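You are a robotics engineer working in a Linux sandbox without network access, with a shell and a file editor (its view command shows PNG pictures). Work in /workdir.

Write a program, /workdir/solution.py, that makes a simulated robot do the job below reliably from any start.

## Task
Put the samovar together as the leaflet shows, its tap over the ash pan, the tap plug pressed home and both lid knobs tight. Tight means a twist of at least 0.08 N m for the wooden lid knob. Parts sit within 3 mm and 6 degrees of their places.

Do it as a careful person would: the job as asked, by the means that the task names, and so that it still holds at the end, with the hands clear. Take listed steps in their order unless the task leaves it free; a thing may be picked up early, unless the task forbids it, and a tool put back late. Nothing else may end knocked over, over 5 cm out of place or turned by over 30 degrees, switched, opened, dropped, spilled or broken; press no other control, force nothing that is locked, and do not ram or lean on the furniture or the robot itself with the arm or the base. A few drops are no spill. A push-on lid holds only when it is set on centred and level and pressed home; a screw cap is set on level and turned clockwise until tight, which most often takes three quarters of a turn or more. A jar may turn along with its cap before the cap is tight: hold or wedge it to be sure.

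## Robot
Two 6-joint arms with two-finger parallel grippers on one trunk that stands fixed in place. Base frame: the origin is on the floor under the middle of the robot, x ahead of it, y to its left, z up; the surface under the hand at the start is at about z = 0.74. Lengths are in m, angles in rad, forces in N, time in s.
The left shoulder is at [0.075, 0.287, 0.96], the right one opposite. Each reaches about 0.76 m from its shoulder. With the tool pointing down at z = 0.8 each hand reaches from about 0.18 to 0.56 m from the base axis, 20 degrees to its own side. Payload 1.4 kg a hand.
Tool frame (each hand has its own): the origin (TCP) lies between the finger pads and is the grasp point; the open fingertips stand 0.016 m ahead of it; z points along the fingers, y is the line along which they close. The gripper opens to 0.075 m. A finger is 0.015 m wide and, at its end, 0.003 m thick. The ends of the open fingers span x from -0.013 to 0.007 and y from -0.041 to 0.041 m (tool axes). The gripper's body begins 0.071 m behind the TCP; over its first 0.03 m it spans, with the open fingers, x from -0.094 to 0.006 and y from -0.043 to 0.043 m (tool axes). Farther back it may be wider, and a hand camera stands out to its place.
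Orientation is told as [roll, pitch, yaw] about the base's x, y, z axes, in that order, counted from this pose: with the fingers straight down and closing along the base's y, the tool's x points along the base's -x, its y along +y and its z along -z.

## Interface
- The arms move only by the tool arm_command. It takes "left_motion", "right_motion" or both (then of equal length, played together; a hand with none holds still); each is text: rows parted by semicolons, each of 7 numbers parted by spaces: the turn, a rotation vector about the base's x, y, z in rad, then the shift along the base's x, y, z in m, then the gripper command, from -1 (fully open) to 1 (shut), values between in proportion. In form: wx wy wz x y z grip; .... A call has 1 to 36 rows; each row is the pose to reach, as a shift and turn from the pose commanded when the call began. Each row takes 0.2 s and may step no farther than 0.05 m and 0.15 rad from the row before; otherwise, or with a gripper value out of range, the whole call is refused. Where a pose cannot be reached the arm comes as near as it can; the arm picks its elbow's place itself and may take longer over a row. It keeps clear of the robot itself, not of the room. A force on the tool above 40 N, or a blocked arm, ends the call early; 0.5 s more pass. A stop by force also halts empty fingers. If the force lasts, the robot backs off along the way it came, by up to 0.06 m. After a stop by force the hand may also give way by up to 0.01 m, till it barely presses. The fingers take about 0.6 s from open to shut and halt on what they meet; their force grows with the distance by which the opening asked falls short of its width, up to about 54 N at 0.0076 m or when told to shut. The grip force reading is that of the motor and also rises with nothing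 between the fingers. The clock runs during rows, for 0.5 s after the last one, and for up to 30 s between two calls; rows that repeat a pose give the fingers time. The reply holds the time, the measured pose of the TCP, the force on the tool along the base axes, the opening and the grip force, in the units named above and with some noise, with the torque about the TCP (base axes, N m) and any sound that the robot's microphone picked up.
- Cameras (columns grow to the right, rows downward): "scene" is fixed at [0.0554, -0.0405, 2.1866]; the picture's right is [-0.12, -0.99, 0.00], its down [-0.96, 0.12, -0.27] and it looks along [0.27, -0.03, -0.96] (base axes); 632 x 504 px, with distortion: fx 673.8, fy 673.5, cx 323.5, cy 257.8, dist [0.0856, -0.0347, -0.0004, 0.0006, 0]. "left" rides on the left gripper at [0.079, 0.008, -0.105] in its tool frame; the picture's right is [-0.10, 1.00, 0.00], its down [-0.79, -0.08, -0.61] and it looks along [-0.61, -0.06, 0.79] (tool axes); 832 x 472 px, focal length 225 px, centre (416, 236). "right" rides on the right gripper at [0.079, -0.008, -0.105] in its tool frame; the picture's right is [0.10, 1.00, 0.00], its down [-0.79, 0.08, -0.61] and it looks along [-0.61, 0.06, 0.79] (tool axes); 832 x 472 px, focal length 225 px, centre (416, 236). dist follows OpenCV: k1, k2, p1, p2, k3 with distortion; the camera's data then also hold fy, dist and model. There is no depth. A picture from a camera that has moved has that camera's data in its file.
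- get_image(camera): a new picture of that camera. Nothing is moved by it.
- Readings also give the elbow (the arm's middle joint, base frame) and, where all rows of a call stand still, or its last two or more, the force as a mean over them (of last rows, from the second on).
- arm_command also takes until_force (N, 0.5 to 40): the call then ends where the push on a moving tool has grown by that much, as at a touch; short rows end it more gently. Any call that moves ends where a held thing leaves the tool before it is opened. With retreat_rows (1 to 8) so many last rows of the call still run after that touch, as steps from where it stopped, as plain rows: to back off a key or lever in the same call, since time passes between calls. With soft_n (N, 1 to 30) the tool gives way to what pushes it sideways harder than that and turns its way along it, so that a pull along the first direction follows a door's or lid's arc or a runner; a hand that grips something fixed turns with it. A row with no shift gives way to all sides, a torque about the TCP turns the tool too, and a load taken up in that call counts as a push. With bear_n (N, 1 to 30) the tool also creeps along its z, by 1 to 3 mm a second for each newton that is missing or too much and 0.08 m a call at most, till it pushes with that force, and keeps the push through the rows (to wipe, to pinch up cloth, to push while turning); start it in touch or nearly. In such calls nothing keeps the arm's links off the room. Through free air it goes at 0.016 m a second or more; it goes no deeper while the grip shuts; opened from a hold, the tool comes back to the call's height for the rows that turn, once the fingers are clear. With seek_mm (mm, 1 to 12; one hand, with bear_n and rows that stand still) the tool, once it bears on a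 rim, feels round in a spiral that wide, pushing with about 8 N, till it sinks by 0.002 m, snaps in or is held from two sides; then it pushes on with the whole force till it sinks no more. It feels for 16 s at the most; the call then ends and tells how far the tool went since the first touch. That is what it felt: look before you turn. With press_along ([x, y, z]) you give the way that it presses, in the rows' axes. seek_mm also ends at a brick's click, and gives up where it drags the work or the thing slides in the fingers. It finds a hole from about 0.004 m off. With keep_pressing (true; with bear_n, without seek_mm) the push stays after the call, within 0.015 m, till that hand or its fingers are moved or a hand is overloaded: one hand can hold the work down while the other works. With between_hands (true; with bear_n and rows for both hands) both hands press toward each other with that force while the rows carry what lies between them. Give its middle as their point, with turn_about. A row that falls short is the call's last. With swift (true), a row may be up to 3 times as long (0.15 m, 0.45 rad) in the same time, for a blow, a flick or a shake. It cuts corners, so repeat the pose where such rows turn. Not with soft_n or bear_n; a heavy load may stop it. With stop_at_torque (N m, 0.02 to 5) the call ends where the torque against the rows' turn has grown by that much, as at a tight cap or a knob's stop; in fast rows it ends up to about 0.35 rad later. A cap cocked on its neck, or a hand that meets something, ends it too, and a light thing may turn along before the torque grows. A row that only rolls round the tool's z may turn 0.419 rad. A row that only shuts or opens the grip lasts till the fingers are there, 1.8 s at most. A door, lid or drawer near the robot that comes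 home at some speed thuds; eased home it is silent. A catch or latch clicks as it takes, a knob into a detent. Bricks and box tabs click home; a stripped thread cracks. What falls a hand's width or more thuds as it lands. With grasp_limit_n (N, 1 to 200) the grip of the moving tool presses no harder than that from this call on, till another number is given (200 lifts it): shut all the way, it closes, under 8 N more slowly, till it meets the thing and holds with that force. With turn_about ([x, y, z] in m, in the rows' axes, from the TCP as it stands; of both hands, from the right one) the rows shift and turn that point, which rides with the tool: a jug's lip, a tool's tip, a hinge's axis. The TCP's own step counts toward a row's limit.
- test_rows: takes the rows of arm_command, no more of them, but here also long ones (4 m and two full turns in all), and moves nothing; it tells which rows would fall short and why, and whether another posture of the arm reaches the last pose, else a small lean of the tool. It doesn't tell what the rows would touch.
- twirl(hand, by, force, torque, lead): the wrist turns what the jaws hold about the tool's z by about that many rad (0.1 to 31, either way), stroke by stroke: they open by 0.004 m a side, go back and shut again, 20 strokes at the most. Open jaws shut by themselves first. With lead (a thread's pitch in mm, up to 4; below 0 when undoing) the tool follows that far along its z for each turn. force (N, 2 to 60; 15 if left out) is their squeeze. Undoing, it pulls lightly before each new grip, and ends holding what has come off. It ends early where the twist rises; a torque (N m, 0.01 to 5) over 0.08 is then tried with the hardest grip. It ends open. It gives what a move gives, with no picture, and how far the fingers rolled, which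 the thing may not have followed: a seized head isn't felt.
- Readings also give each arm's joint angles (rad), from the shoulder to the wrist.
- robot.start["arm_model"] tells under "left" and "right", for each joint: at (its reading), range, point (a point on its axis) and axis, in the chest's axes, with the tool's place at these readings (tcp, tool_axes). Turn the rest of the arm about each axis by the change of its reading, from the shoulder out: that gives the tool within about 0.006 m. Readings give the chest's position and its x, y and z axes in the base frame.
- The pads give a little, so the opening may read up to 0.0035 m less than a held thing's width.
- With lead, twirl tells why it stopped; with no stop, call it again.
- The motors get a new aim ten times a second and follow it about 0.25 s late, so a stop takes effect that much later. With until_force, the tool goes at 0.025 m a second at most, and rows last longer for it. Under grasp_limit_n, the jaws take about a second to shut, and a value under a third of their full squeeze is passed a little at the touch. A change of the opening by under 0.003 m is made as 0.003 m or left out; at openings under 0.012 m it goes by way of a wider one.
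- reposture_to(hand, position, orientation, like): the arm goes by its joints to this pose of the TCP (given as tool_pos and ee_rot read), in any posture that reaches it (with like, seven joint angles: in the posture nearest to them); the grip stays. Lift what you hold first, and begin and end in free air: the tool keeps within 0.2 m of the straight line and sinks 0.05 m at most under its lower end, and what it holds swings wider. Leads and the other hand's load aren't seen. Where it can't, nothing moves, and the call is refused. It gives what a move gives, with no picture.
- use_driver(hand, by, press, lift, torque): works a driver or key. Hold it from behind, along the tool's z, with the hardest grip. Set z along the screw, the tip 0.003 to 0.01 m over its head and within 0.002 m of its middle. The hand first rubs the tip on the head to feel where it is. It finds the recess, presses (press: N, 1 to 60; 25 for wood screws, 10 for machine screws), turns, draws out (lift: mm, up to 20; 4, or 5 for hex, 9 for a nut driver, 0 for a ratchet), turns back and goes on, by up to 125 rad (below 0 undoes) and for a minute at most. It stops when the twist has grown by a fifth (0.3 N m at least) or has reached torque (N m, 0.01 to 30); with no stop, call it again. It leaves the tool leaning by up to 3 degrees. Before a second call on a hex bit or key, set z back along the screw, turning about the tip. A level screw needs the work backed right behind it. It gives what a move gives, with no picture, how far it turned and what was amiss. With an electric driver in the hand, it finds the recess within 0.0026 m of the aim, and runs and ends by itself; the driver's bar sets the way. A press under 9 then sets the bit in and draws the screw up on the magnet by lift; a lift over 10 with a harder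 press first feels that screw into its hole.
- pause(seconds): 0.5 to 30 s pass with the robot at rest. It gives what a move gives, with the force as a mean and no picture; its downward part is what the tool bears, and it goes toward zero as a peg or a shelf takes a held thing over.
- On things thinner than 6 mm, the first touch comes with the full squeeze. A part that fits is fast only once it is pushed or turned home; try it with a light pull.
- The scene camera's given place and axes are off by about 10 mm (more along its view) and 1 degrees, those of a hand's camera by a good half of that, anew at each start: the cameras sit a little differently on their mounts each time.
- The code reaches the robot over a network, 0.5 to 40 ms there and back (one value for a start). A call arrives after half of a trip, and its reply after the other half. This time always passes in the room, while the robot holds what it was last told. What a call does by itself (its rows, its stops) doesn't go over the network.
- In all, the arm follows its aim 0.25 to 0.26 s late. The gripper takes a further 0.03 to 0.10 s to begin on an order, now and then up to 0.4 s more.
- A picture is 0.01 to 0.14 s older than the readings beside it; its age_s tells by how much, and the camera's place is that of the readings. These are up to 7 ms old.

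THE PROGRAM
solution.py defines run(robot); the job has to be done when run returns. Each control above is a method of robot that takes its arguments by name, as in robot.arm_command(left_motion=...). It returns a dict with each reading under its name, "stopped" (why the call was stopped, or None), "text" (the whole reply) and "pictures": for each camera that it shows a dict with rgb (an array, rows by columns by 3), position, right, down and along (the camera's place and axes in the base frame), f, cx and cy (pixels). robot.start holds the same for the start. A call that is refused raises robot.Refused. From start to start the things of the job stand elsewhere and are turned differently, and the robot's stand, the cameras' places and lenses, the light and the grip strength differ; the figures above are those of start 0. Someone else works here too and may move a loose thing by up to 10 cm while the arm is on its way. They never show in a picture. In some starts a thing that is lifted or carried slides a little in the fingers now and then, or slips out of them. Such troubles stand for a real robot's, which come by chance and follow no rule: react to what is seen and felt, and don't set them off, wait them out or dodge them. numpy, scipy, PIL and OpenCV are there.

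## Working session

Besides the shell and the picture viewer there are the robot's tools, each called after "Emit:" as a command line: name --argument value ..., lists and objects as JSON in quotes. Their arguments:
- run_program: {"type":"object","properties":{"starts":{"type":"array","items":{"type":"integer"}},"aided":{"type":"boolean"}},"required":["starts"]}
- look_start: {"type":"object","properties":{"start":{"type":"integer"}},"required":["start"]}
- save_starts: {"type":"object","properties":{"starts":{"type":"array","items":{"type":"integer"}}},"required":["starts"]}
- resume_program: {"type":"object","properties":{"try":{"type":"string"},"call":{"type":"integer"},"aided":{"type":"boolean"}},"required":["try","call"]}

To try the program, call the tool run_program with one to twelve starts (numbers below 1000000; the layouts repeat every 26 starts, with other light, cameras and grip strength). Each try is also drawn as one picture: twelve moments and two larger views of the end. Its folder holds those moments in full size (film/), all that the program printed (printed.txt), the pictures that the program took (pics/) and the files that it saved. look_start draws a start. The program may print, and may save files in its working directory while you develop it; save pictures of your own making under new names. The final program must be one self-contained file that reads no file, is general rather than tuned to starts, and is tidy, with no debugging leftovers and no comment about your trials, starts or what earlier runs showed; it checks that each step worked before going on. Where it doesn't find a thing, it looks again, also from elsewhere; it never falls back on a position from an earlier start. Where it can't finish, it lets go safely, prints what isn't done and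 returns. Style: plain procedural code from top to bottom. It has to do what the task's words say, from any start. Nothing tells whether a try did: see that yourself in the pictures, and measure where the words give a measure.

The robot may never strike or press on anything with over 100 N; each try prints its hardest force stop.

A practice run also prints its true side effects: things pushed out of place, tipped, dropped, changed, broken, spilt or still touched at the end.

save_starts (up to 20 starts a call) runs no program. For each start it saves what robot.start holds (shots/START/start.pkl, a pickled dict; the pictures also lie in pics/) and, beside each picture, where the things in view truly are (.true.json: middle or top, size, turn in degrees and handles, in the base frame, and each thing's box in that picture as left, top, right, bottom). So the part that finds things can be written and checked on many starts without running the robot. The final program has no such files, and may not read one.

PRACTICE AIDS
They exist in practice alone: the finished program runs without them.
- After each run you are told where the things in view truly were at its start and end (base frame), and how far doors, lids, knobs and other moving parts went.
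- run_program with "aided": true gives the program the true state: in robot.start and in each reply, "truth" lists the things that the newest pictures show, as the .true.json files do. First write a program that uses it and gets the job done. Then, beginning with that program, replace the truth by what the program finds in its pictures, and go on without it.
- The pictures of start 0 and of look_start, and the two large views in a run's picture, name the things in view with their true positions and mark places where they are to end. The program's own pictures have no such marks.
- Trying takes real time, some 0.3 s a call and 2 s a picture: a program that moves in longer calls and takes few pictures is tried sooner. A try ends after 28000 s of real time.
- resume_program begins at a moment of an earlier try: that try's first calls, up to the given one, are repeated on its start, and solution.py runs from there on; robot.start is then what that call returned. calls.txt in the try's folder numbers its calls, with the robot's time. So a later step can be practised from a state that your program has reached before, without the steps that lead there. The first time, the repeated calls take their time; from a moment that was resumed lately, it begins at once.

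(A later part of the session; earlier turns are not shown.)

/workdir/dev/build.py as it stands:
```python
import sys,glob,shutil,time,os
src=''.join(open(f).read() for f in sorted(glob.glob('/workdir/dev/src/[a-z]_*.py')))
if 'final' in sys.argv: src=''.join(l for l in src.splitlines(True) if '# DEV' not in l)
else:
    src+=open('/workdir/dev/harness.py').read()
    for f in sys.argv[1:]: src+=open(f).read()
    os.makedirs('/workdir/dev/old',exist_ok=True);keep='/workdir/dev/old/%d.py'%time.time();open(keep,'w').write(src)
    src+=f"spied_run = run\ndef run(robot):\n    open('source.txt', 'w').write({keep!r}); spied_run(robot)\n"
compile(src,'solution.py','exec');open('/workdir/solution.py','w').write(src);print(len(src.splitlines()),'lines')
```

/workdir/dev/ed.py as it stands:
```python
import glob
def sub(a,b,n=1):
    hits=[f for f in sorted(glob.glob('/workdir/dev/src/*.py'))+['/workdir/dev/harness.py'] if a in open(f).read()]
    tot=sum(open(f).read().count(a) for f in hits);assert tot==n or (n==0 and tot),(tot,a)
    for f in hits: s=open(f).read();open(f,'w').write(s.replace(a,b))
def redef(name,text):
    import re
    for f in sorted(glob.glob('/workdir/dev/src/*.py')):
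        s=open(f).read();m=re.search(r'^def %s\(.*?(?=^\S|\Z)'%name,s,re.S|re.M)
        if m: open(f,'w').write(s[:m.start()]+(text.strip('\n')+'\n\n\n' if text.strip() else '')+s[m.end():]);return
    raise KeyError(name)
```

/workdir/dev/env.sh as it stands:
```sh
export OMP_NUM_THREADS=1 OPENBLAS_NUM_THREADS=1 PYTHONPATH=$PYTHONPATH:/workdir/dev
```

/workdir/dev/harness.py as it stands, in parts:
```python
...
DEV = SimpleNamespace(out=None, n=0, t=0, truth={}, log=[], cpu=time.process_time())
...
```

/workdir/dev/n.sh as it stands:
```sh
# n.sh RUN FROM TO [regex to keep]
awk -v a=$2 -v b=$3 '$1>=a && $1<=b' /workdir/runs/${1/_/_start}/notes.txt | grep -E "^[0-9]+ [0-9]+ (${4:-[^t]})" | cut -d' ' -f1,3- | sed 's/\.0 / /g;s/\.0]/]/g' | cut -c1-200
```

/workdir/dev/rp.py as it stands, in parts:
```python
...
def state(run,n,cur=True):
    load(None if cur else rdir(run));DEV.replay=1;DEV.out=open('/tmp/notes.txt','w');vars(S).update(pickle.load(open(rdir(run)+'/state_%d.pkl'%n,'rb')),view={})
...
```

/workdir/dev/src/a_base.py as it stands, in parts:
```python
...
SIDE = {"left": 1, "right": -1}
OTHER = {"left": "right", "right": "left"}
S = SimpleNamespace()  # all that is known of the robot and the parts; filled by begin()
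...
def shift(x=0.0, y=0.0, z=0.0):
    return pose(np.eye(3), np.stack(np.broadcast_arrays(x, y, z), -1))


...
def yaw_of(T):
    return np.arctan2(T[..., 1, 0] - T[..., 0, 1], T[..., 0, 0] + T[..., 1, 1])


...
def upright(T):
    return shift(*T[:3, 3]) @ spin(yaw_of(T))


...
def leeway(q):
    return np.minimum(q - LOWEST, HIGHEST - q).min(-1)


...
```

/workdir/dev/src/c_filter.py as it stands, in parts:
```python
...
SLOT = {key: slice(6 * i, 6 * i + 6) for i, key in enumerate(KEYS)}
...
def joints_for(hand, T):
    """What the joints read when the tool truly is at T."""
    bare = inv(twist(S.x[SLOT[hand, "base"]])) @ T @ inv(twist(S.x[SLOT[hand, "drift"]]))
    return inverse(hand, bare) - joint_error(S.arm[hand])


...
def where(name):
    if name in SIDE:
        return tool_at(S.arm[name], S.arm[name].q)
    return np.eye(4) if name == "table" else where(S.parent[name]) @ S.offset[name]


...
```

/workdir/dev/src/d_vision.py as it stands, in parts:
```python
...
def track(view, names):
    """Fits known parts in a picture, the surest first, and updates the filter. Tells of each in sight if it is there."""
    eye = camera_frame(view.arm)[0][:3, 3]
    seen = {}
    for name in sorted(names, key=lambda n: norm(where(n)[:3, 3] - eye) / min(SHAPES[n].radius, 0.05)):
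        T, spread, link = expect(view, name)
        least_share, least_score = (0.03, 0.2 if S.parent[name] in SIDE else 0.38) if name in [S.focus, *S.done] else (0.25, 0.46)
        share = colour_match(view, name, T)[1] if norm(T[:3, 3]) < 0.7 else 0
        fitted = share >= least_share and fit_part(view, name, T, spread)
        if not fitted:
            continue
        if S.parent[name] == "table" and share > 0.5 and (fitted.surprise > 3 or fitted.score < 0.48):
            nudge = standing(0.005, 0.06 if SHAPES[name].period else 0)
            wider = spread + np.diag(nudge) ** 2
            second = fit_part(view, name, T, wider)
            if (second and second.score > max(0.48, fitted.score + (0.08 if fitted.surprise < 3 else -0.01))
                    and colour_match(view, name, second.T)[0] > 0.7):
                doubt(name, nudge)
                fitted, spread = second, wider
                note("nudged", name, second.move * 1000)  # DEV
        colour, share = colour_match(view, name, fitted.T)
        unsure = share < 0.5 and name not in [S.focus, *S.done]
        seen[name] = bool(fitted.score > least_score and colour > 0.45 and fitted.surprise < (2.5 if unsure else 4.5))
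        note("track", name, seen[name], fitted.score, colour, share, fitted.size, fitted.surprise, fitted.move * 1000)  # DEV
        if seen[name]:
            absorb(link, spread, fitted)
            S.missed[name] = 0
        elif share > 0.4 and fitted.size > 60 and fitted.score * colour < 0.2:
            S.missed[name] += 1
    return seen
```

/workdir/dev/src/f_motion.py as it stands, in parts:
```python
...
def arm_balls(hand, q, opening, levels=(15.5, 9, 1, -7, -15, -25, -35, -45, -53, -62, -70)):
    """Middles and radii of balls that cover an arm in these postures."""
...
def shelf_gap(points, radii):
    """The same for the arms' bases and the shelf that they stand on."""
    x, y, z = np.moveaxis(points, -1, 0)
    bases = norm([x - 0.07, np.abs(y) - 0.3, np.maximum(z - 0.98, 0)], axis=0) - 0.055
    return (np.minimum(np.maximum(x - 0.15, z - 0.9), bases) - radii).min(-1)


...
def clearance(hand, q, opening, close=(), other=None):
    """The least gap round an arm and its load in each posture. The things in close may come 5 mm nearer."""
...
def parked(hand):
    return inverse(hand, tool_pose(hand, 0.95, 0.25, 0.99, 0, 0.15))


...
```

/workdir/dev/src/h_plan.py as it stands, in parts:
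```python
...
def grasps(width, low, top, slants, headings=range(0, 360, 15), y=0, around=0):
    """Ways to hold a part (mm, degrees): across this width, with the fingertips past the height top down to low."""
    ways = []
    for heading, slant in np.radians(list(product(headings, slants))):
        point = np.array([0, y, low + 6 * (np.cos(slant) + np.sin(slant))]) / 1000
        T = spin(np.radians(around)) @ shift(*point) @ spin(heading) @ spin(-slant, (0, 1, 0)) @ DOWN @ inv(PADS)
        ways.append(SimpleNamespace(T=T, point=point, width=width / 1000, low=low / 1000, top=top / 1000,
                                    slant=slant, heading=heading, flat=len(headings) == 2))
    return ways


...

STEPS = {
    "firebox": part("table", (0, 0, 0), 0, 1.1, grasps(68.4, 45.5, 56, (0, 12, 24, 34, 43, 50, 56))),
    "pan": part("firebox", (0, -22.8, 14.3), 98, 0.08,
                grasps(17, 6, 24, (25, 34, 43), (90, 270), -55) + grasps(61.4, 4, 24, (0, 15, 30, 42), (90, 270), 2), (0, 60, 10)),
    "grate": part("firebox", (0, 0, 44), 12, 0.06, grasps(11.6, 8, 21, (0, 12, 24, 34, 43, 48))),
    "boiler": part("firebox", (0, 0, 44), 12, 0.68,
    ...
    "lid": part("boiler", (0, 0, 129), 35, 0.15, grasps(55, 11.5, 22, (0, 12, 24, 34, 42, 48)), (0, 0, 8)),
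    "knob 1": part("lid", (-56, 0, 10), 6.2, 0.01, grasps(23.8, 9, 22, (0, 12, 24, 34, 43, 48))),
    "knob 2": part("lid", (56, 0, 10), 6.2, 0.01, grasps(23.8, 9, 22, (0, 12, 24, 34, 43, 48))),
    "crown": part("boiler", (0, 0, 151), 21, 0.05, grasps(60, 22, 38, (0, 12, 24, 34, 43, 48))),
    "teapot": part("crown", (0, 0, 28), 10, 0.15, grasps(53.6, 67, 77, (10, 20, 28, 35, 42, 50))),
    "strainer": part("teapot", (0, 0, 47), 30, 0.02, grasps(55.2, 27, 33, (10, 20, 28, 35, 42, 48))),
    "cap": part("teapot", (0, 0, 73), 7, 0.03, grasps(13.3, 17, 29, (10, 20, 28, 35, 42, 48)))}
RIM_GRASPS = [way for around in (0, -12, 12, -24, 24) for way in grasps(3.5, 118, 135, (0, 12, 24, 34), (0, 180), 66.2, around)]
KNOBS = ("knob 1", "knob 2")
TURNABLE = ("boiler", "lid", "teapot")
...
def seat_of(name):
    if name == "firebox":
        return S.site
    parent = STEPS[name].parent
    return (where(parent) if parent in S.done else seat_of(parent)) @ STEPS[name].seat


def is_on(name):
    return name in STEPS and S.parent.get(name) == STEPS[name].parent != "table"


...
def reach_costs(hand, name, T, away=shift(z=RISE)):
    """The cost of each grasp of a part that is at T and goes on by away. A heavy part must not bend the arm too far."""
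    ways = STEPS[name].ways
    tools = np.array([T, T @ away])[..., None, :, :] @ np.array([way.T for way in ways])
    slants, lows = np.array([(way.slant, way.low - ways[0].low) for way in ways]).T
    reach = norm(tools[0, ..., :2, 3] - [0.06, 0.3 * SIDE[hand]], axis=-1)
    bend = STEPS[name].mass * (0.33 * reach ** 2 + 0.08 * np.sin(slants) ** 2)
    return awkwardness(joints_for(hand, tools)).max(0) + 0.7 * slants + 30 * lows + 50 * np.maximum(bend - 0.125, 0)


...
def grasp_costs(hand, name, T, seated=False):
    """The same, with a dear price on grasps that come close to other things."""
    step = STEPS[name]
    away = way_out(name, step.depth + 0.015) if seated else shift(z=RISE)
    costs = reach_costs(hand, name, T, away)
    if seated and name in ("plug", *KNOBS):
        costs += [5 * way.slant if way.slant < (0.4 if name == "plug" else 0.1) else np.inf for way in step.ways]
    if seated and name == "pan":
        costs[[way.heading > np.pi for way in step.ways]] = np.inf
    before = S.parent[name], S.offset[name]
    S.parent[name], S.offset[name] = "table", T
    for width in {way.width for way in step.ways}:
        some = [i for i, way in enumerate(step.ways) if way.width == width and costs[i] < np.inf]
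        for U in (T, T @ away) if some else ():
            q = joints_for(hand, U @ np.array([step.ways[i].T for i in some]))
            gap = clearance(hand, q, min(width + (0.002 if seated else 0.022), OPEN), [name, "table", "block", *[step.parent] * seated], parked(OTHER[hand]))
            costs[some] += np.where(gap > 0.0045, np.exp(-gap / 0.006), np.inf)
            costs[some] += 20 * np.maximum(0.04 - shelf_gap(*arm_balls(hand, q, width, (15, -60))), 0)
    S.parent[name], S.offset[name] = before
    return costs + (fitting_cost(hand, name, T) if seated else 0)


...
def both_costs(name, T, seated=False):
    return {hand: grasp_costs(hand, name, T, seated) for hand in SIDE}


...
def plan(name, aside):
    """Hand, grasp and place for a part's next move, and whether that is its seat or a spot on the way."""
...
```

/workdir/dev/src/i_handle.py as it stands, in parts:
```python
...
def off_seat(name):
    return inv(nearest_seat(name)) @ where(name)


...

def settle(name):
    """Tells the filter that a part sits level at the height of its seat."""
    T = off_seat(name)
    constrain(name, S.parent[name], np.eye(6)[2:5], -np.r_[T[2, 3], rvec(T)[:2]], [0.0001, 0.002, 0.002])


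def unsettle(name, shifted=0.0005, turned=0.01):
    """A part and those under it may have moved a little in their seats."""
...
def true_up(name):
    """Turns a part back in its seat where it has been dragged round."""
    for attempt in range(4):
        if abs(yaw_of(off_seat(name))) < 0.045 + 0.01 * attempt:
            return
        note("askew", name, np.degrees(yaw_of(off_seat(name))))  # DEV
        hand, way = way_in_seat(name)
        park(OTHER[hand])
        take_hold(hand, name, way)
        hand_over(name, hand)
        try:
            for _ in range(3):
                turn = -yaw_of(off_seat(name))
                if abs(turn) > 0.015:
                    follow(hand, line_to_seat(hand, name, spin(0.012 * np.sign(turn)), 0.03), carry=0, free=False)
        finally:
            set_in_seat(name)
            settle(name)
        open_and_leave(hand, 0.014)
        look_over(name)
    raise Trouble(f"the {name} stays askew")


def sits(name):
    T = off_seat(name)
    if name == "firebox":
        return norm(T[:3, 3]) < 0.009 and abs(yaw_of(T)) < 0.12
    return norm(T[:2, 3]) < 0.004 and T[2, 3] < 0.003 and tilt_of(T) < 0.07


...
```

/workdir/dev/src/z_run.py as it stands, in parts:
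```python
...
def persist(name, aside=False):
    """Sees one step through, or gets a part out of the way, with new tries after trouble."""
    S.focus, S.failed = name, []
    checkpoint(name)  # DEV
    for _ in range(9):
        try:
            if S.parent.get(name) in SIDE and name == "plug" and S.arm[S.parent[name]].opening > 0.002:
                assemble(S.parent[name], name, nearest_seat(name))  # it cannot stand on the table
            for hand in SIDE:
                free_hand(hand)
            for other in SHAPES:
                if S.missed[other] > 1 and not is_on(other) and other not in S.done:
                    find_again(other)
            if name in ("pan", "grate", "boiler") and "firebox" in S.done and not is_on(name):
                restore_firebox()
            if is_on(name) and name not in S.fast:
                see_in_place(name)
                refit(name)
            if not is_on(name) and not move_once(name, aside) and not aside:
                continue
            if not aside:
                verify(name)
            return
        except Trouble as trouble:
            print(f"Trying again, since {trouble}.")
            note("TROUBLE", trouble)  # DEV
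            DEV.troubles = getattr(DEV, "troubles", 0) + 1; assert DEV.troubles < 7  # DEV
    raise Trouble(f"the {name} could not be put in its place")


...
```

View /tmp/a.png

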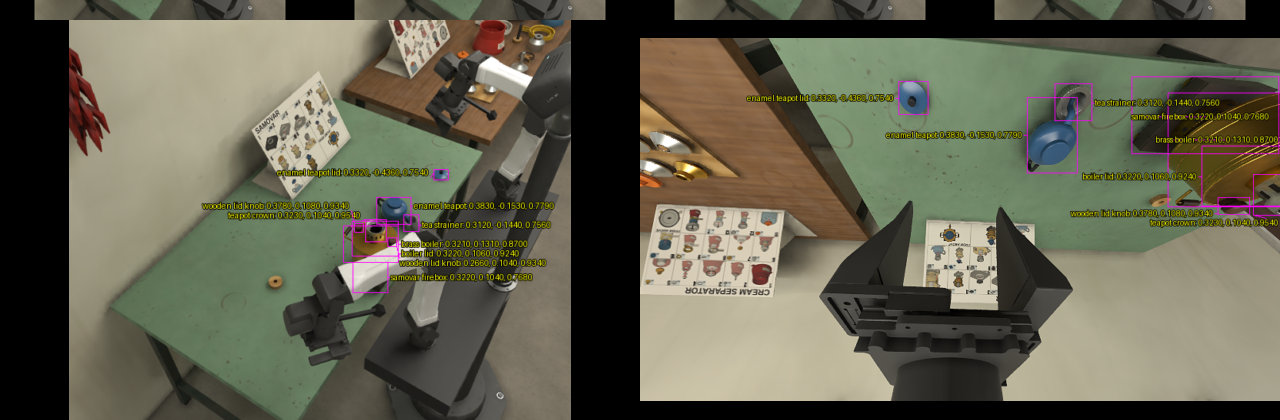

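```bash
cd /workdir/dev; . env.sh; ls ../runs/029_start24; cat > /tmp/k.py <<'X'
exec(open('rp.py').read())
state('029_24',64)
print(where('knob 2')[:3,3]*1000,[S.x[SLOT[h,'base']]*1000 for h in SIDE],S.edge)
ways=grasps(23.8,9,22,(-40,-30,-20,-10,0,12,24,34,43,48))
for hand in SIDE:
    q=joints_for(hand,upright(where('knob 2'))@np.array([w.T for w in ways]));q2=joints_for(hand,shift(z=.035)@upright(where('knob 2'))@np.array([w.T for w in ways]))
    lw=np.minimum(leeway(q),leeway(q2));sg=np.minimum(*[shelf_gap(*arm_balls(hand,k,.046)) for k in (q,q2)]);c=clearance(hand,q,.046,['knob 2','table','block'],parked(OTHER[hand]))
    for i in np.argsort(-np.where(lw>.03,sg,-1))[:7]: print(hand,np.degrees([ways[i].slant,ways[i].heading]),np.degrees(q[i]).round(),'lee %.2f shelf %.0f clear %.0f'%(lw[i],sg[i]*1000,c[i]*1000))
X
python /tmp/k.py; grep -c "test body" ../runs/029*/notes.txt | grep -v ":0"; grep -h "fell short\|out of reach" ../runs/029*/notes.txt | cut -c1-420
```

```text
calls.txt
film.png
log.pkl
notes.txt
printed.txt
solution.py
source.txt
state_26.pkl
state_45.pkl
state_64.pkl
[179.4 217.3 740.0] [array([-1.2, 4.6, -0.7, -1.4, -18.7, -1.6]), array([5.3, 1.1, 1.0, 1.6, -13.1, -0.2])] 0.161
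left [-40.0 0.0] [-17.0 49.0 25.0 54.0 12.0 -11.0] lee 0.49 shelf 16 clear 7
left [-40.0 345.0] [-24.0 50.0 22.0 57.0 7.0 -4.0] lee 0.45 shelf 15 clear 7
left [-40.0 15.0] [-10.0 47.0 29.0 50.0 17.0 -17.0] lee 0.55 shelf 14 clear 7
left [-40.0 330.0] [-31.0 51.0 21.0 58.0 2.0 2.0] lee 0.43 shelf 10 clear 7
left [-40.0 30.0] [-3.0 45.0 35.0 45.0 21.0 -24.0] lee 0.64 shelf 9 clear 5
left [-40.0 315.0] [-39.0 50.0 21.0 58.0 -3.0 8.0] lee 0.44 shelf 6 clear 6
left [-40.0 45.0] [4.0 42.0 42.0 38.0 26.0 -31.0] lee 0.74 shelf 5 clear 1
right [-40.0 330.0] [60.0 76.0 -41.0 52.0 -39.0 90.0] lee 0.50 shelf 10 clear 7
right [-40.0 315.0] [61.0 63.0 -12.0 23.0 -37.0 110.0] lee 0.14 shelf 6 clear 6
right [48.0 150.0] [65.0 68.0 -37.0 50.0 -47.0 -83.0] lee 0.57 shelf 2 clear 2
right [-30.0 315.0] [63.0 61.0 -16.0 32.0 -28.0 110.0] lee 0.14 shelf -6 clear -6
right [48.0 135.0] [66.0 57.0 -14.0 22.0 -43.0 -60.0] lee 0.78 shelf -7 clear -7
right [43.0 150.0] [67.0 68.0 -38.0 51.0 -42.0 -81.0] lee 0.54 shelf -7 clear -7
right [-30.0 330.0] [63.0 73.0 -40.0 53.0 -29.0 92.0] lee 0.45 shelf -8 clear -8
../runs/029_start19/notes.txt:2
../runs/029_start2/notes.txt:2
../runs/029_start3/notes.txt:2
../runs/029_start4/notes.txt:2
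552 924 REPLY arm_command None ["left hand out of reach, approached as far as the arm can: row 35 (row 35: the arm would meet the robot's body; short by 0.015 m and 0.052 rad)", "left joints allow a turn about the tool's z of: [0.0, -0.175]"]
```

```bash
cd /workdir/dev; . env.sh; cat > e1.py <<'X'
from ed import *
sub('''        return norm(T[:3, 3]) < 0.009 and abs(yaw_of(T)) < 0.12
''','''        return norm(T[:3, 3]) < 0.012 + 0.005 * S.attempt and abs(yaw_of(T)) < 0.12
''')
sub('''    for _ in range(9):
        try:''','''    for S.attempt in range(9):
        try:''')
sub('''    settle(name)
    for other in filter(is_on, reversed(TURNABLE)):
        true_up(other)
''','''    settle(name)
    if name == "firebox":
        S.site = upright(where(name))
    for other in filter(is_on, reversed(TURNABLE)):
        if other == name or not is_on("crown"):
            true_up(other)
''')
sub('''    for attempt in range(4):
        if abs(yaw_of(off_seat(name))) < 0.045 + 0.01 * attempt:
''','''    for attempt in range(4):
        if abs(yaw_of(off_seat(name))) < min(0.04 + 0.01 * (attempt + S.attempt), 0.085):
''')
sub('''        least_share, least_score = (0.03, 0.2 if S.parent[name] in SIDE else 0.38) if name in [S.focus, *S.done] else (0.25, 0.46)
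''','''        least_share, least_score = (0.03, 0.28 if name == "plug" else 0.36) if name in [S.focus, *S.done] else (0.25, 0.46)
        if S.parent[name] in SIDE:
            least_score = 0.2
''')
sub("fitted.score > least_score and colour > 0.45 and","fitted.score > least_score and colour > least_score + 0.05 and")
sub("low + 6 * (np.cos(slant) + np.sin(slant))","low + 6 * (np.cos(slant) + abs(np.sin(slant)))")
sub("grasps(23.8, 9, 22, (0, 12, 24, 34, 43, 48))","grasps(23.8, 9, 22, SLANTS)",2)
sub("grasps(11.6, 8, 21, (0, 12, 24, 34, 43, 48))","grasps(11.6, 8, 21, SLANTS)")
sub("grasps(60, 22, 38, (0, 12, 24, 34, 43, 48))","grasps(60, 22, 38, SLANTS)")
sub("grasps(55.2, 27, 33, (10, 20,","grasps(55.2, 27, 33, (-38, -20, 10, 20,")
sub("grasps(13.3, 17, 29, (10, 20,","grasps(13.3, 17, 29, (-38, -20, 10, 20,")
sub("STEPS = {\n","SLANTS = (-38, -20, 0, 12, 24, 34, 43, 48)\nSTEPS = {\n")
sub("+ 0.7 * slants + 30 * lows","+ np.maximum(0.7 * slants, -3 * slants) + 30 * lows")
sub('''    if seated and name in ("plug", *KNOBS):
''','''    if seated:
        costs[[way.slant < 0 for way in step.ways]] = np.inf
    if seated and name in ("plug", *KNOBS):
''')
X
python e1.py; cat > /tmp/k.py <<'X'
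exec(open('rp.py').read())
state('029_24',64);DEV.out=sys.stdout
S.seat_costs['knob 2']=both_costs('knob 2',seat_of('knob 2'),True)
plan('knob 2',True)
X
python /tmp/k.py;  python mock.py 24 | tail -3; grep -h TROUBLE -B3 ../runs/029_start{2,5,19,25}/notes.txt | grep -E "track (crown|grate|firebox|boiler) False|TROUBLE" | cut -c1-100 | head -20
```

```text
0 0 plan knob 2 7.27 left -38.00 False [39.0 22.0] [-17.0 46.0 27.0 54.0 12.0 -11.0] [-37.0 45.0 22.0 28.0 -36.0 83.0]
24 [28  8] 165 12 900
50 106 TROUBLE the crown is not where it was
134 221 track grate False 0.00 0.06 1.00 318.41 0.00 [-0.0 -0.0 -0.0 -0.0 0.0 0.0]
134 221 TROUBLE the grate is not where it was
284 428 TROUBLE the right arm stopped in row 7 (right hand): the held thing left the tool
66 118 TROUBLE the firebox is not where it was
176 275 TROUBLE the left arm stopped in row 5 (left hand): the held thing left the tool
229 347 track boiler False 0.17 0.73 0.35 950.92 1.85 [-3.4 -2.4 0.8 0.1 0.6 -8.1]
229 347 TROUBLE the boiler is not where it was
240 374 track boiler False 0.31 0.83 0.71 1324.12 3.27 [-13.8 -2.9 2.2 -1.1 2.4 -4.8]
240 374 TROUBLE the boiler is not where it was
784 1348 TROUBLE no hand can get at the boiler
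787 1356 TROUBLE no hand can get at the boiler
790 1364 TROUBLE no hand can get at the boiler
184 282 track boiler False 0.18 0.70 0.40 1010.81 2.03 [1.0 -4.0 1.1 -3.1 -1.0 -34.8]
184 282 TROUBLE the boiler is not where it was
```

```bash
cd /workdir/dev; . env.sh; cat > e1.py <<'X'
from ed import *
sub('''        if other == name or not is_on("crown"):
''','''        if other == name or not is_on("crown") or abs(yaw_of(off_seat(other))) > 0.1:
''')
sub('''== "table" and share > 0.5 and (fitted''','''== "table" and share > (0.3 if name == S.focus else 0.5) and (fitted''')
X
python e1.py; python build.py
```

```text
2114 lines
```

Emit:
run_program --starts '[0,24,6,7,15,16,17,20,21,22,23,36]' --aided true

```text
start 0: the program ran to its end; ended at 1571 s after 841 calls; force stops 0; side effects: none; picture: runs/030_start0/film.png
truly, at the start (base frame, m): samovar firebox middle [0.51, -0.035, 0.768], turned -98.0 degrees; ash pan middle [0.306, -0.049, 0.752], turned -87.0 degrees; fire grate middle [0.363, 0.367, 0.75], turned -149.0 degrees; brass boiler middle [0.623, 0.202, 0.826], turned -94.0 degrees; boiler lid middle [0.538, -0.219, 0.751], turned 94.0 degrees; teapot crown middle [0.321, -0.151, 0.759], turned -98.0 degrees; enamel teapot middle [0.459, -0.499, 0.778], turned -99.0 degrees; tea strainer middle [0.274, -0.442, 0.756], turned 140.0 degrees; enamel teapot lid middle [0.407, -0.291, 0.754], turned -91.0 degrees; tap plug middle [0.392, 0.201, 0.769], turned -119.0 degrees; wooden lid knob middle [0.29, 0.215, 0.751], turned 28.0 degrees; wooden lid knob middle [0.307, 0.093, 0.751], turned 18.0 degrees; key block middle [0.392, 0.201, 0.748], turned -119.0 degrees
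truly, at the end (base frame, m): samovar firebox middle [0.309, -0.048, 0.768], turned 150.0 degrees; ash pan middle [0.32, -0.028, 0.766], turned 150.0 degrees; fire grate middle [0.309, -0.048, 0.794], turned 105.0 degrees; brass boiler middle [0.321, -0.028, 0.87], turned 149.0 degrees; boiler lid middle [0.308, -0.052, 0.924], turned 149.0 degrees; teapot crown middle [0.307, -0.051, 0.954], turned -85.0 degrees; enamel teapot middle [0.499, -0.492, 0.783], turned -92.0 degrees; tea strainer middle [0.274, -0.442, 0.756], turned 140.0 degrees; enamel teapot lid middle [0.407, -0.291, 0.754], turned -91.0 degrees; tap plug middle [0.356, 0.03, 0.857], turned 149.0 degrees; wooden lid knob middle [0.26, -0.023, 0.934], turned -17.0 degrees; wooden lid knob middle [0.356, -0.081, 0.934], turned -162.0 degrees; key block middle [0.39, 0.201, 0.748], turned -118.0 degrees
gauge [-5.9 1.3 2.4] median 1.8 lid(4mm 1deg) teapot(7mm 0deg) strainer(4mm -0deg) missing []
Trying again, since the firebox does not sit right.
Trying again, since the right arm stopped in row 7 (right hand): the held thing left the tool.
Trying again, since the teapot was not found.
Trying again, since the teapot was not found.
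Trying again, since the teapot was not found.
Trying again, since the teapot was not found.
Trying again, since the teapot was not found.
sert DEV.troubles < 7  # DEV
                                                           ^^^^^^^^^^^^^^^^
AssertionError

done 9 off: boiler [0.1 2.7 0.0] -1deg tilt0
calls 841 time 1571.3 cpu 134

start 24: the program ran to its end; ended at 1441 s after 834 calls; force stops 0; side effects: none; picture: runs/030_start24/film.png
truly, at the start (base frame, m): samovar firebox middle [0.505, 0.079, 0.768], turned 10.0 degrees; ash pan middle [0.323, 0.223, 0.752], turned 98.0 degrees; fire grate middle [0.386, 0.547, 0.75], turned 83.0 degrees; brass boiler middle [0.549, 0.299, 0.826], turned -157.0 degrees; boiler lid middle [0.478, -0.085, 0.751], turned 90.0 degrees; teapot crown middle [0.332, 0.099, 0.759], turned 118.0 degrees; enamel teapot middle [0.498, -0.336, 0.778], turned -91.0 degrees; tea strainer middle [0.294, -0.061, 0.756], turned -86.0 degrees; enamel teapot lid middle [0.239, -0.281, 0.754], turned -111.0 degrees; tap plug middle [0.326, 0.452, 0.769], turned -63.0 degrees; wooden lid knob middle [0.201, 0.214, 0.751], turned -63.0 degrees; wooden lid knob middle [0.234, 0.303, 0.751], turned 106.0 degrees; key block middle [0.326, 0.452, 0.748], turned -63.0 degrees
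truly, at the end (base frame, m): samovar firebox middle [0.299, 0.118, 0.768], turned -180.0 degrees; ash pan middle [0.3, 0.141, 0.766], turned -180.0 degrees; brass boiler middle [0.297, 0.144, 0.87], turned -179.0 degrees; boiler lid middle [0.296, 0.119, 0.924], turned -179.0 degrees; teapot crown middle [0.296, 0.118, 0.954], turned 164.0 degrees; enamel teapot middle [0.296, 0.119, 1.001], turned 180.0 degrees; tea strainer middle [0.297, 0.118, 1.026], turned -105.0 degrees; enamel teapot lid middle [0.297, 0.117, 1.05], turned -53.0 degrees; tap plug middle [0.296, 0.212, 0.857], turned -179.0 degrees; wooden lid knob middle [0.24, 0.118, 0.934], turned 148.0 degrees; wooden lid knob middle [0.352, 0.119, 0.934], turned 47.0 degrees; key block middle [0.326, 0.453, 0.748], turned -62.0 degrees
gauge [-18.8 0.4 7.2] median 1.4  missing []
done 12 off: cap [-1.7 2.0 0.0] 0deg tilt0
calls 834 time 1441.2 cpu 156

start 6: the program ran to its end; ended at 1435 s after 811 calls; force stops 0; side effects: none; picture: runs/030_start6/film.png
truly, at the start (base frame, m): samovar firebox middle [0.558, 0.023, 0.768], turned 146.0 degrees; ash pan middle [0.287, 0.085, 0.752], turned 66.0 degrees; fire grate middle [0.614, 0.444, 0.75], turned -129.0 degrees; brass boiler middle [0.579, 0.27, 0.826], turned -78.0 degrees; boiler lid middle [0.54, -0.167, 0.751], turned 180.0 degrees; teapot crown middle [0.36, 0.24, 0.759], turned 175.0 degrees; enamel teapot middle [0.45, -0.414, 0.778], turned 135.0 degrees; tea strainer middle [0.324, -0.245, 0.756], turned 8.0 degrees; enamel teapot lid middle [0.361, -0.135, 0.754], turned 140.0 degrees; tap plug middle [0.328, 0.324, 0.769], turned -63.0 degrees; wooden lid knob middle [0.424, 0.12, 0.751], turned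 -65.0 degrees; wooden lid knob middle [0.49, 0.542, 0.751], turned -125.0 degrees; key block middle [0.328, 0.324, 0.748], turned -63.0 degrees
truly, at the end (base frame, m): samovar firebox middle [0.278, 0.058, 0.768], turned -180.0 degrees; brass boiler middle [0.279, 0.085, 0.87], turned -179.0 degrees; boiler lid middle [0.279, 0.058, 0.924], turned -178.0 degrees; teapot crown middle [0.278, 0.059, 0.954], turned 146.0 degrees; enamel teapot middle [0.278, 0.06, 1.001], turned -179.0 degrees; tea strainer middle [0.277, 0.058, 1.026], turned 26.0 degrees; enamel teapot lid middle [0.276, 0.058, 1.05], turned 125.0 degrees; tap plug middle [0.278, 0.153, 0.857], turned 1.0 degrees; wooden lid knob middle [0.223, 0.057, 0.934], turned -93.0 degrees; wooden lid knob middle [0.335, 0.06, 0.934], turned -168.0 degrees; key block middle [0.33, 0.324, 0.748], turned -63.0 degrees
gauge [-1.8 2.1 5.9] median 1.3 teapot(4mm -0deg) missing []
Trying again, since the firebox has been moved.
done 12 off: cap [1.3 2.0 0.0] -0deg tilt0
calls 811 time 1434.7 cpu 143

start 7: the program ran to its end; ended at 1338 s after 776 calls; force stops 0; side effects: none; picture: runs/030_start7/film.png
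truly, at the start (base frame, m): samovar firebox middle [0.549, 0.105, 0.768], turned -169.0 degrees; ash pan middle [0.407, 0.059, 0.752], turned 8.0 degrees; fire grate middle [0.308, 0.482, 0.75], turned -8.0 degrees; brass boiler middle [0.551, 0.311, 0.826], turned -94.0 degrees; boiler lid middle [0.607, -0.119, 0.751], turned -171.0 degrees; teapot crown middle [0.378, -0.075, 0.759], turned 78.0 degrees; enamel teapot middle [0.623, -0.329, 0.778], turned -64.0 degrees; tea strainer middle [0.36, -0.237, 0.756], turned 102.0 degrees; enamel teapot lid middle [0.491, -0.282, 0.754], turned 88.0 degrees; tap plug middle [0.37, 0.37, 0.769], turned -61.0 degrees; wooden lid knob middle [0.364, 0.21, 0.751], turned 159.0 degrees; wooden lid knob middle [0.326, 0.139, 0.751], turned -94.0 degrees; key block middle [0.37, 0.37, 0.748], turned -61.0 degrees
truly, at the end (base frame, m): samovar firebox middle [0.318, 0.12, 0.768], turned 180.0 degrees; ash pan middle [0.319, 0.143, 0.766], turned 180.0 degrees; brass boiler middle [0.319, 0.146, 0.87], turned -179.0 degrees; boiler lid middle [0.32, 0.121, 0.924], turned -179.0 degrees; teapot crown middle [0.32, 0.12, 0.954], turned 94.0 degrees; enamel teapot middle [0.322, 0.119, 1.001], turned -179.0 degrees; tea strainer middle [0.322, 0.119, 1.026], turned 134.0 degrees; enamel teapot lid middle [0.322, 0.12, 1.05], turned 150.0 degrees; tap plug middle [0.318, 0.214, 0.857], turned 0.0 degrees; wooden lid knob middle [0.264, 0.121, 0.934], turned 88.0 degrees; wooden lid knob middle [0.376, 0.122, 0.934], turned -78.0 degrees; key block middle [0.371, 0.37, 0.748], turned -61.0 degrees
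gauge [-7.0 -0.5 7.2] median 1.6 plug(2mm 6deg) missing []
done 12 off:
calls 776 time 1338.2 cpu 138

start 15: the program ran to its end; ended at 1527 s after 827 calls; force stops 0; side effects: none; picture: runs/030_start15/film.png
truly, at the start (base frame, m): samovar firebox middle [0.523, -0.041, 0.768], turned -18.0 degrees; ash pan middle [0.341, 0.156, 0.752], turned 2.0 degrees; fire grate middle [0.623, 0.404, 0.75], turned 52.0 degrees; brass boiler middle [0.557, 0.192, 0.826], turned -83.0 degrees; boiler lid middle [0.565, -0.225, 0.751], turned -83.0 degrees; teapot crown middle [0.344, -0.147, 0.759], turned -65.0 degrees; enamel teapot middle [0.539, -0.419, 0.778], turned -10.0 degrees; tea strainer middle [0.392, 0.016, 0.756], turned -29.0 degrees; enamel teapot lid middle [0.406, -0.26, 0.754], turned -109.0 degrees; tap plug middle [0.521, 0.347, 0.769], turned -57.0 degrees; wooden lid knob middle [0.334, 0.275, 0.751], turned -142.0 degrees; wooden lid knob middle [0.457, 0.417, 0.751], turned 149.0 degrees; key block middle [0.521, 0.347, 0.748], turned -57.0 degrees
truly, at the end (base frame, m): samovar firebox middle [0.32, 0.145, 0.768], turned -179.0 degrees; brass boiler middle [0.319, 0.169, 0.87], turned 179.0 degrees; boiler lid middle [0.319, 0.142, 0.924], turned -1.0 degrees; enamel teapot middle [0.321, 0.143, 1.001], turned -180.0 degrees; tea strainer middle [0.321, 0.145, 1.026], turned -80.0 degrees; enamel teapot lid middle [0.321, 0.145, 1.05], turned -67.0 degrees; tap plug middle [0.321, 0.237, 0.857], turned -2.0 degrees; wooden lid knob middle [0.263, 0.143, 0.934], turned -160.0 degrees; wooden lid knob middle [0.375, 0.141, 0.934], turned -167.0 degrees; key block middle [0.52, 0.346, 0.748], turned -57.0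 degrees
gauge [-11.8 2.3 -15.3] median 1.2 teapot(4mm -1deg) missing []
Trying again, since the fingers missed the boiler.
Trying again, since the firebox has been moved.
Trying again, since the right arm stopped in row 7 (right hand): the held thing left the tool.
done 12 off: boiler [1.5 2.0 0.0] -2deg tilt0
calls 827 time 1527.4 cpu 140

start 16: the program ran to its end; ended at 1506 s after 809 calls; force stops 0; side effects: none; picture: runs/030_start16/film.png
truly, at the start (base frame, m): samovar firebox middle [0.595, 0.06, 0.768], turned 23.0 degrees; ash pan middle [0.399, 0.088, 0.752], turned -21.0 degrees; fire grate middle [0.372, 0.219, 0.75], turned 92.0 degrees; brass boiler middle [0.616, 0.26, 0.826], turned -88.0 degrees; boiler lid middle [0.527, -0.127, 0.751], turned 84.0 degrees; teapot crown middle [0.314, -0.096, 0.759], turned -24.0 degrees; enamel teapot middle [0.552, -0.378, 0.778], turned -112.0 degrees; tea strainer middle [0.34, -0.319, 0.756], turned 5.0 degrees; enamel teapot lid middle [0.372, -0.223, 0.754], turned 53.0 degrees; tap plug middle [0.366, 0.295, 0.769], turned -100.0 degrees; wooden lid knob middle [0.305, 0.201, 0.751], turned 97.0 degrees; wooden lid knob middle [0.446, 0.226, 0.751], turned -59.0 degrees; key block middle [0.366, 0.295, 0.748], turned -100.0 degrees
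truly, at the end (base frame, m): samovar firebox middle [0.336, -0.072, 0.768], turned 166.0 degrees; brass boiler middle [0.341, -0.046, 0.87], turned 166.0 degrees; boiler lid middle [0.335, -0.071, 0.924], turned 166.0 degrees; teapot crown middle [0.334, -0.072, 0.954], turned -23.0 degrees; enamel teapot middle [0.335, -0.071, 1.001], turned 166.0 degrees; tea strainer middle [0.336, -0.07, 1.026], turned 94.0 degrees; enamel teapot lid middle [0.335, -0.071, 1.05], turned 84.0 degrees; tap plug middle [0.358, 0.02, 0.857], turned 166.0 degrees; wooden lid knob middle [0.281, -0.058, 0.934], turned 69.0 degrees; wooden lid knob middle [0.39, -0.085, 0.934], turned 122.0 degrees; key block middle [0.367, 0.295, 0.748], turned -100.0 degrees
gauge [-7.8 -1.4 -7.5] median 2.1 plug(3mm -5deg) missing []
done 12 off:
calls 809 time 1506.2 cpu 143

start 17: the program ran to its end; ended at 1863 s after 1153 calls; force stops 0; side effects: none; picture: runs/030_start17/film.png
truly, at the start (base frame, m): samovar firebox middle [0.506, 0.115, 0.768], turned -63.0 degrees; ash pan middle [0.482, 0.388, 0.752], turned -87.0 degrees; fire grate middle [0.605, 0.593, 0.75], turned 173.0 degrees; brass boiler middle [0.689, 0.334, 0.826], turned -91.0 degrees; boiler lid middle [0.621, -0.067, 0.751], turned -168.0 degrees; teapot crown middle [0.373, -0.269, 0.759], turned -8.0 degrees; enamel teapot middle [0.552, -0.29, 0.778], turned -106.0 degrees; tea strainer middle [0.374, 0.052, 0.756], turned 161.0 degrees; enamel teapot lid middle [0.381, -0.112, 0.754], turned -15.0 degrees; tap plug middle [0.364, 0.346, 0.769], turned -91.0 degrees; wooden lid knob middle [0.428, 0.249, 0.751], turned 22.0 degrees; wooden lid knob middle [0.631, 0.509, 0.751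], turned 35.0 degrees; key block middle [0.364, 0.346, 0.748], turned -91.0 degrees
truly, at the end (base frame, m): samovar firebox middle [0.38, 0.084, 0.768], turned -164.0 degrees; ash pan middle [0.374, 0.106, 0.766], turned -164.0 degrees; brass boiler middle [0.374, 0.107, 0.87], turned -164.0 degrees; boiler lid middle [0.381, 0.082, 0.924], turned -163.0 degrees; teapot crown middle [0.382, 0.082, 0.954], turned 38.0 degrees; enamel teapot middle [0.382, 0.083, 1.001], turned -163.0 degrees; tea strainer middle [0.382, 0.082, 1.026], turned 173.0 degrees; enamel teapot lid middle [0.383, 0.081, 1.05], turned 1.0 degrees; tap plug middle [0.355, 0.172, 0.857], turned -163.0 degrees; wooden lid knob middle [0.327, 0.065, 0.934], turned 84.0 degrees; wooden lid knob middle [0.434, 0.098, 0.934], turned 111.0 degrees; key block middle [0.365, 0.346, 0.748], turned -91.0 degrees
gauge [-8.8 -0.2 -7.4] median 1.6  missing []
Trying again, since the knob 1 does not sit right.
done 12 off: boiler [-0.6 2.2 0.0] 0deg tilt0 cap [-1.1 2.2 0.0] 0deg tilt0
calls 1153 time 1862.8 cpu 150

start 20: the program ran to its end; ended at 1358 s after 751 calls; force stops 0; side effects: none; picture: runs/030_start20/film.png
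truly, at the start (base frame, m): samovar firebox middle [0.542, -0.007, 0.768], turned -83.0 degrees; ash pan middle [0.318, 0.208, 0.752], turned -52.0 degrees; fire grate middle [0.567, 0.397, 0.75], turned -168.0 degrees; brass boiler middle [0.59, 0.201, 0.826], turned 92.0 degrees; boiler lid middle [0.543, -0.179, 0.751], turned 7.0 degrees; teapot crown middle [0.408, -0.115, 0.759], turned 168.0 degrees; enamel teapot middle [0.538, -0.411, 0.778], turned 51.0 degrees; tea strainer middle [0.344, -0.302, 0.756], turned -81.0 degrees; enamel teapot lid middle [0.259, 0.045, 0.754], turned 41.0 degrees; tap plug middle [0.44, 0.34, 0.769], turned -104.0 degrees; wooden lid knob middle [0.382, 0.026, 0.751], turned -91.0 degrees; wooden lid knob middle [0.453, 0.189, 0.751], turned -77.0 degrees; key block middle [0.44, 0.34, 0.748], turned -104.0 degrees
truly, at the end (base frame, m): samovar firebox middle [0.316, 0.138, 0.768], turned -180.0 degrees; brass boiler middle [0.315, 0.163, 0.87], turned 178.0 degrees; boiler lid middle [0.314, 0.138, 0.924], turned -1.0 degrees; teapot crown middle [0.314, 0.137, 0.954], turned -179.0 degrees; enamel teapot middle [0.314, 0.138, 1.001], turned 179.0 degrees; tea strainer middle [0.314, 0.138, 1.026], turned 22.0 degrees; enamel teapot lid middle [0.314, 0.137, 1.05], turned 84.0 degrees; wooden lid knob middle [0.258, 0.139, 0.934], turned -108.0 degrees; wooden lid knob middle [0.37, 0.137, 0.934], turned 11.0 degrees; key block middle [0.44, 0.339, 0.748], turned -103.0 degrees
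gauge [-12.0 4.0 -3.1] median 1.7 teapot(5mm 0deg) missing []
Trying again, since the firebox has been moved.
done 12 off:
calls 751 time 1358.3 cpu 141

start 21: the program ran to its end; ended at 1325 s after 753 calls; force stops 1, the hardest at 41 N; side effects: none; picture: runs/030_start21/film.png
truly, at the start (base frame, m): samovar firebox middle [0.604, -0.021, 0.768], turned -98.0 degrees; ash pan middle [0.387, 0.186, 0.752], turned -115.0 degrees; fire grate middle [0.449, 0.48, 0.75], turned 145.0 degrees; brass boiler middle [0.605, 0.18, 0.826], turned -92.0 degrees; boiler lid middle [0.509, -0.224, 0.751], turned 23.0 degrees; teapot crown middle [0.474, 0.019, 0.759], turned 166.0 degrees; enamel teapot middle [0.532, -0.414, 0.778], turned -156.0 degrees; tea strainer middle [0.313, -0.215, 0.756], turned -152.0 degrees; enamel teapot lid middle [0.359, -0.096, 0.754], turned -26.0 degrees; tap plug middle [0.475, 0.371, 0.769], turned -77.0 degrees; wooden lid knob middle [0.288, -0.045, 0.751], turned 69.0 degrees; wooden lid knob middle [0.696, 0.314, 0.751], turned 101.0 degrees; key block middle [0.475, 0.371, 0.748], turned -77.0 degrees
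truly, at the end (base frame, m): samovar firebox middle [0.317, 0.107, 0.768], turned -179.0 degrees; brass boiler middle [0.315, 0.133, 0.87], turned -179.0 degrees; boiler lid middle [0.315, 0.107, 0.924], turned 1.0 degrees; teapot crown middle [0.315, 0.107, 0.954], turned -136.0 degrees; enamel teapot middle [0.317, 0.108, 1.001], turned -179.0 degrees; tea strainer middle [0.317, 0.107, 1.026], turned -122.0 degrees; enamel teapot lid middle [0.317, 0.106, 1.05], turned -11.0 degrees; tap plug middle [0.314, 0.201, 0.857], turned 1.0 degrees; wooden lid knob middle [0.371, 0.108, 0.934], turned 176.0 degrees; wooden lid knob middle [0.259, 0.106, 0.934], turned 70.0 degrees; key block middle [0.477, 0.371, 0.748], turned -77.0 degrees
gauge [1.2 -0.5 -18.0] median 1.4 teapot(6mm -1deg) strainer(4mm -0deg) missing []
Trying again, since the left arm stopped in row 10 (left hand): the arm was blocked.
Trying again, since the left arm stopped in row 8 (left hand): the force on the tool passed its limit at 41 N (the readings are from after the stop).
done 12 off: pan [-2.4 -0.2 -0.3] 0deg tilt0
calls 753 time 1324.8 cpu 135

start 22: the program ran to its end; ended at 102 s after 52 calls; force stops 0; side effects: none; picture: runs/030_start22/film.png
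truly, at the start (base frame, m): samovar firebox middle [0.519, -0.023, 0.768], turned -80.0 degrees; ash pan middle [0.37, 0.019, 0.752], turned -28.0 degrees; fire grate middle [0.56, 0.41, 0.75], turned 144.0 degrees; brass boiler middle [0.637, 0.199, 0.826], turned 71.0 degrees; boiler lid middle [0.423, -0.241, 0.751], turned 9.0 degrees; teapot crown middle [0.228, -0.061, 0.759], turned -34.0 degrees; enamel teapot middle [0.54, -0.458, 0.778], turned 67.0 degrees; tea strainer middle [0.252, -0.185, 0.756], turned -52.0 degrees; enamel teapot lid middle [0.365, -0.427, 0.754], turned -110.0 degrees; tap plug middle [0.388, 0.323, 0.769], turned -67.0 degrees; wooden lid knob middle [0.353, 0.17, 0.751], turned -2.0 degrees; wooden lid knob middle [0.267, 0.409, 0.751], turned 23.0 degrees; key block middle [0.388, 0.323, 0.748], turned -67.0 degrees
truly, at the end (base frame, m): samovar firebox middle [0.519, -0.023, 0.768], turned -80.0 degrees; ash pan middle [0.37, 0.019, 0.752], turned -28.0 degrees; fire grate middle [0.56, 0.41, 0.75], turned 144.0 degrees; brass boiler middle [0.637, 0.199, 0.826], turned 71.0 degrees; boiler lid middle [0.423, -0.241, 0.751], turned 9.0 degrees; teapot crown middle [0.228, -0.061, 0.759], turned -34.0 degrees; enamel teapot middle [0.54, -0.458, 0.778], turned 67.0 degrees; tea strainer middle [0.252, -0.185, 0.756], turned -52.0 degrees; enamel teapot lid middle [0.365, -0.427, 0.754], turned -110.0 degrees; tap plug middle [0.388, 0.323, 0.769], turned -67.0 degrees; wooden lid knob middle [0.353, 0.17, 0.751], turned -2.0 degrees; key block middle [0.388, 0.323, 0.748], turned -67.0 degrees
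Stopping, since the crown was not found. Not done: firebox, pan, grate, boiler, plug, lid, knob 1, knob 2, crown, teapot, strainer, cap
done 0 off:
calls 52 time 101.5 cpu 18

start 23: the program ran to its end; ended at 1392 s after 798 calls; force stops 0; side effects: none; picture: runs/030_start23/film.png
truly, at the start (base frame, m): samovar firebox middle [0.506, 0.117, 0.768], turned -51.0 degrees; ash pan middle [0.273, 0.495, 0.752], turned 161.0 degrees; fire grate middle [0.522, 0.565, 0.75], turned 151.0 degrees; brass boiler middle [0.616, 0.362, 0.826], turned -171.0 degrees; boiler lid middle [0.57, -0.076, 0.751], turned 90.0 degrees; teapot crown middle [0.408, -0.072, 0.759], turned -131.0 degrees; enamel teapot middle [0.519, -0.27, 0.778], turned -119.0 degrees; tea strainer middle [0.33, 0.068, 0.756], turned -172.0 degrees; enamel teapot lid middle [0.282, -0.02, 0.754], turned -103.0 degrees; tap plug middle [0.288, 0.372, 0.769], turned -55.0 degrees; wooden lid knob middle [0.465, 0.292, 0.751], turned 42.0 degrees; wooden lid knob middle [0.446, 0.241, 0.751], turned 145.0 degrees; key block middle [0.288, 0.372, 0.748], turned -55.0 degrees
truly, at the end (base frame, m): samovar firebox middle [0.335, 0.104, 0.768], turned -179.0 degrees; brass boiler middle [0.334, 0.132, 0.87], turned -179.0 degrees; boiler lid middle [0.334, 0.107, 0.924], turned -178.0 degrees; teapot crown middle [0.335, 0.107, 0.954], turned -146.0 degrees; enamel teapot middle [0.335, 0.108, 1.001], turned -178.0 degrees; tea strainer middle [0.336, 0.108, 1.026], turned -156.0 degrees; enamel teapot lid middle [0.336, 0.108, 1.05], turned -117.0 degrees; wooden lid knob middle [0.278, 0.105, 0.934], turned -15.0 degrees; wooden lid knob middle [0.39, 0.11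, 0.934], turned 42.0 degrees; key block middle [0.29, 0.372, 0.748], turned -55.0 degrees; cone disc middle [0.405, -0.837, 0.773], turned -90.0 degrees; cone disc middle [0.327, -0.881, 0.773], turned -90.0 degrees
gauge [-6.0 -3.5 -6.7] median 1.0  missing []
Trying again, since the left arm fell short.
done 12 off:
calls 798 time 1391.9 cpu 153

start 36: the program ran to its end; ended at 1335 s after 746 calls; force stops 0; side effects: none; picture: runs/030_start36/film.png
truly, at the start (base frame, m): samovar firebox middle [0.531, 0.025, 0.768], turned -90.0 degrees; ash pan middle [0.328, 0.067, 0.752], turned 100.0 degrees; fire grate middle [0.553, 0.507, 0.75], turned -21.0 degrees; brass boiler middle [0.632, 0.23, 0.826], turned -90.0 degrees; boiler lid middle [0.47, -0.188, 0.751], turned -83.0 degrees; teapot crown middle [0.643, 0.008, 0.759], turned 177.0 degrees; enamel teapot middle [0.535, -0.399, 0.778], turned 170.0 degrees; tea strainer middle [0.318, -0.082, 0.756], turned -57.0 degrees; enamel teapot lid middle [0.326, -0.35, 0.754], turned 76.0 degrees; tap plug middle [0.465, 0.393, 0.769], turned -72.0 degrees; wooden lid knob middle [0.495, -0.071, 0.751], turned 100.0 degrees; wooden lid knob middle [0.299, 0.189, 0.751], turned -13.0 degrees; key block middle [0.465, 0.393, 0.748], turned -72.0 degrees
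truly, at the end (base frame, m): samovar firebox middle [0.323, 0.151, 0.768], turned -179.0 degrees; brass boiler middle [0.322, 0.175, 0.87], turned -177.0 degrees; boiler lid middle [0.323, 0.15, 0.924], turned 3.0 degrees; teapot crown middle [0.324, 0.148, 0.954], turned 179.0 degrees; enamel teapot middle [0.325, 0.148, 1.001], turned -177.0 degrees; tea strainer middle [0.326, 0.149, 1.026], turned -24.0 degrees; enamel teapot lid middle [0.326, 0.149, 1.05], turned -162.0 degrees; wooden lid knob middle [0.268, 0.146, 0.934], turned 132.0 degrees; wooden lid knob middle [0.379, 0.153, 0.934], turned -41.0 degrees; key block middle [0.467, 0.393, 0.748], turned -73.0 degrees
gauge [-11.8 -2.7 -13.2] median 2.3 teapot(7mm -0deg) boiler(5mm -0deg) missing []
done 12 off:
calls 746 time 1334.6 cpu 127
```

```bash
cd /workdir/dev; ls ../runs/030_start0 | tr '\n' ' '; ./n.sh 030_22 0 60 'find crown' | cut -c1-100 | head; ./n.sh 030_0 690 760 'CHECK|plan|grip|hold|find|TROUBLE' | cut -c1-140 | head -12
```

```text
calls.txt film film.png log.pkl log.pkl.0138 log.pkl.0235 log.pkl.0350 log.pkl.0532 log.pkl.0714 log.pkl.0827 notes.txt pics printed.txt solution.py source.txt state_127.pkl state_183.pkl state_215.pkl state_253.pkl state_26.pkl state_312.pkl state_350.pkl state_46.pkl state_486.pkl state_630.pkl state_666.pkl state_69.pkl 26 find crown [0.2 -0.2] [0.2 -0.2] 0.22 4
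26 find crown [0.2 0.3] [0.2 0.3] 0.05 3
26 find crown [0.3 0.6] [0.3 0.7] 0.03 2
51 find crown [0.2 0.4] [0.2 0.3] 0.06 3
51 find crown [0.3 0.6] [0.3 0.7] 0.02 2
51 find crown [0.7 -0.4] [0.7 -0.4] 0.08 5
713 find teapot [0.5 -0.5] [0.5 -0.5] 0.13 5
713 find teapot [0.7 -0.4] [0.8 -0.4] 0.01 5
713 TROUBLE the teapot was not found
717 find teapot [0.5 -0.5] [0.5 -0.5] 0.15 2
717 find teapot [0.4 -0.3] [0.4 -0.3] 0.01 1
717 find teapot [0.7 -0.4] [0.7 -0.4] 0.01 1
719 find teapot [0.5 -0.5] [0.5 -0.5] 0.14 3
719 find teapot [0.4 -0.3] [0.4 -0.3] 0.01 2
719 find teapot [0.7 -0.4] [0.8 -0.4] 0.01 2
745 find teapot [0.5 -0.5] [0.5 -0.5] 0.13 5
745 find teapot [0.7 -0.4] [0.8 -0.4] 0.01 5
745 TROUBLE the teapot was not found
```

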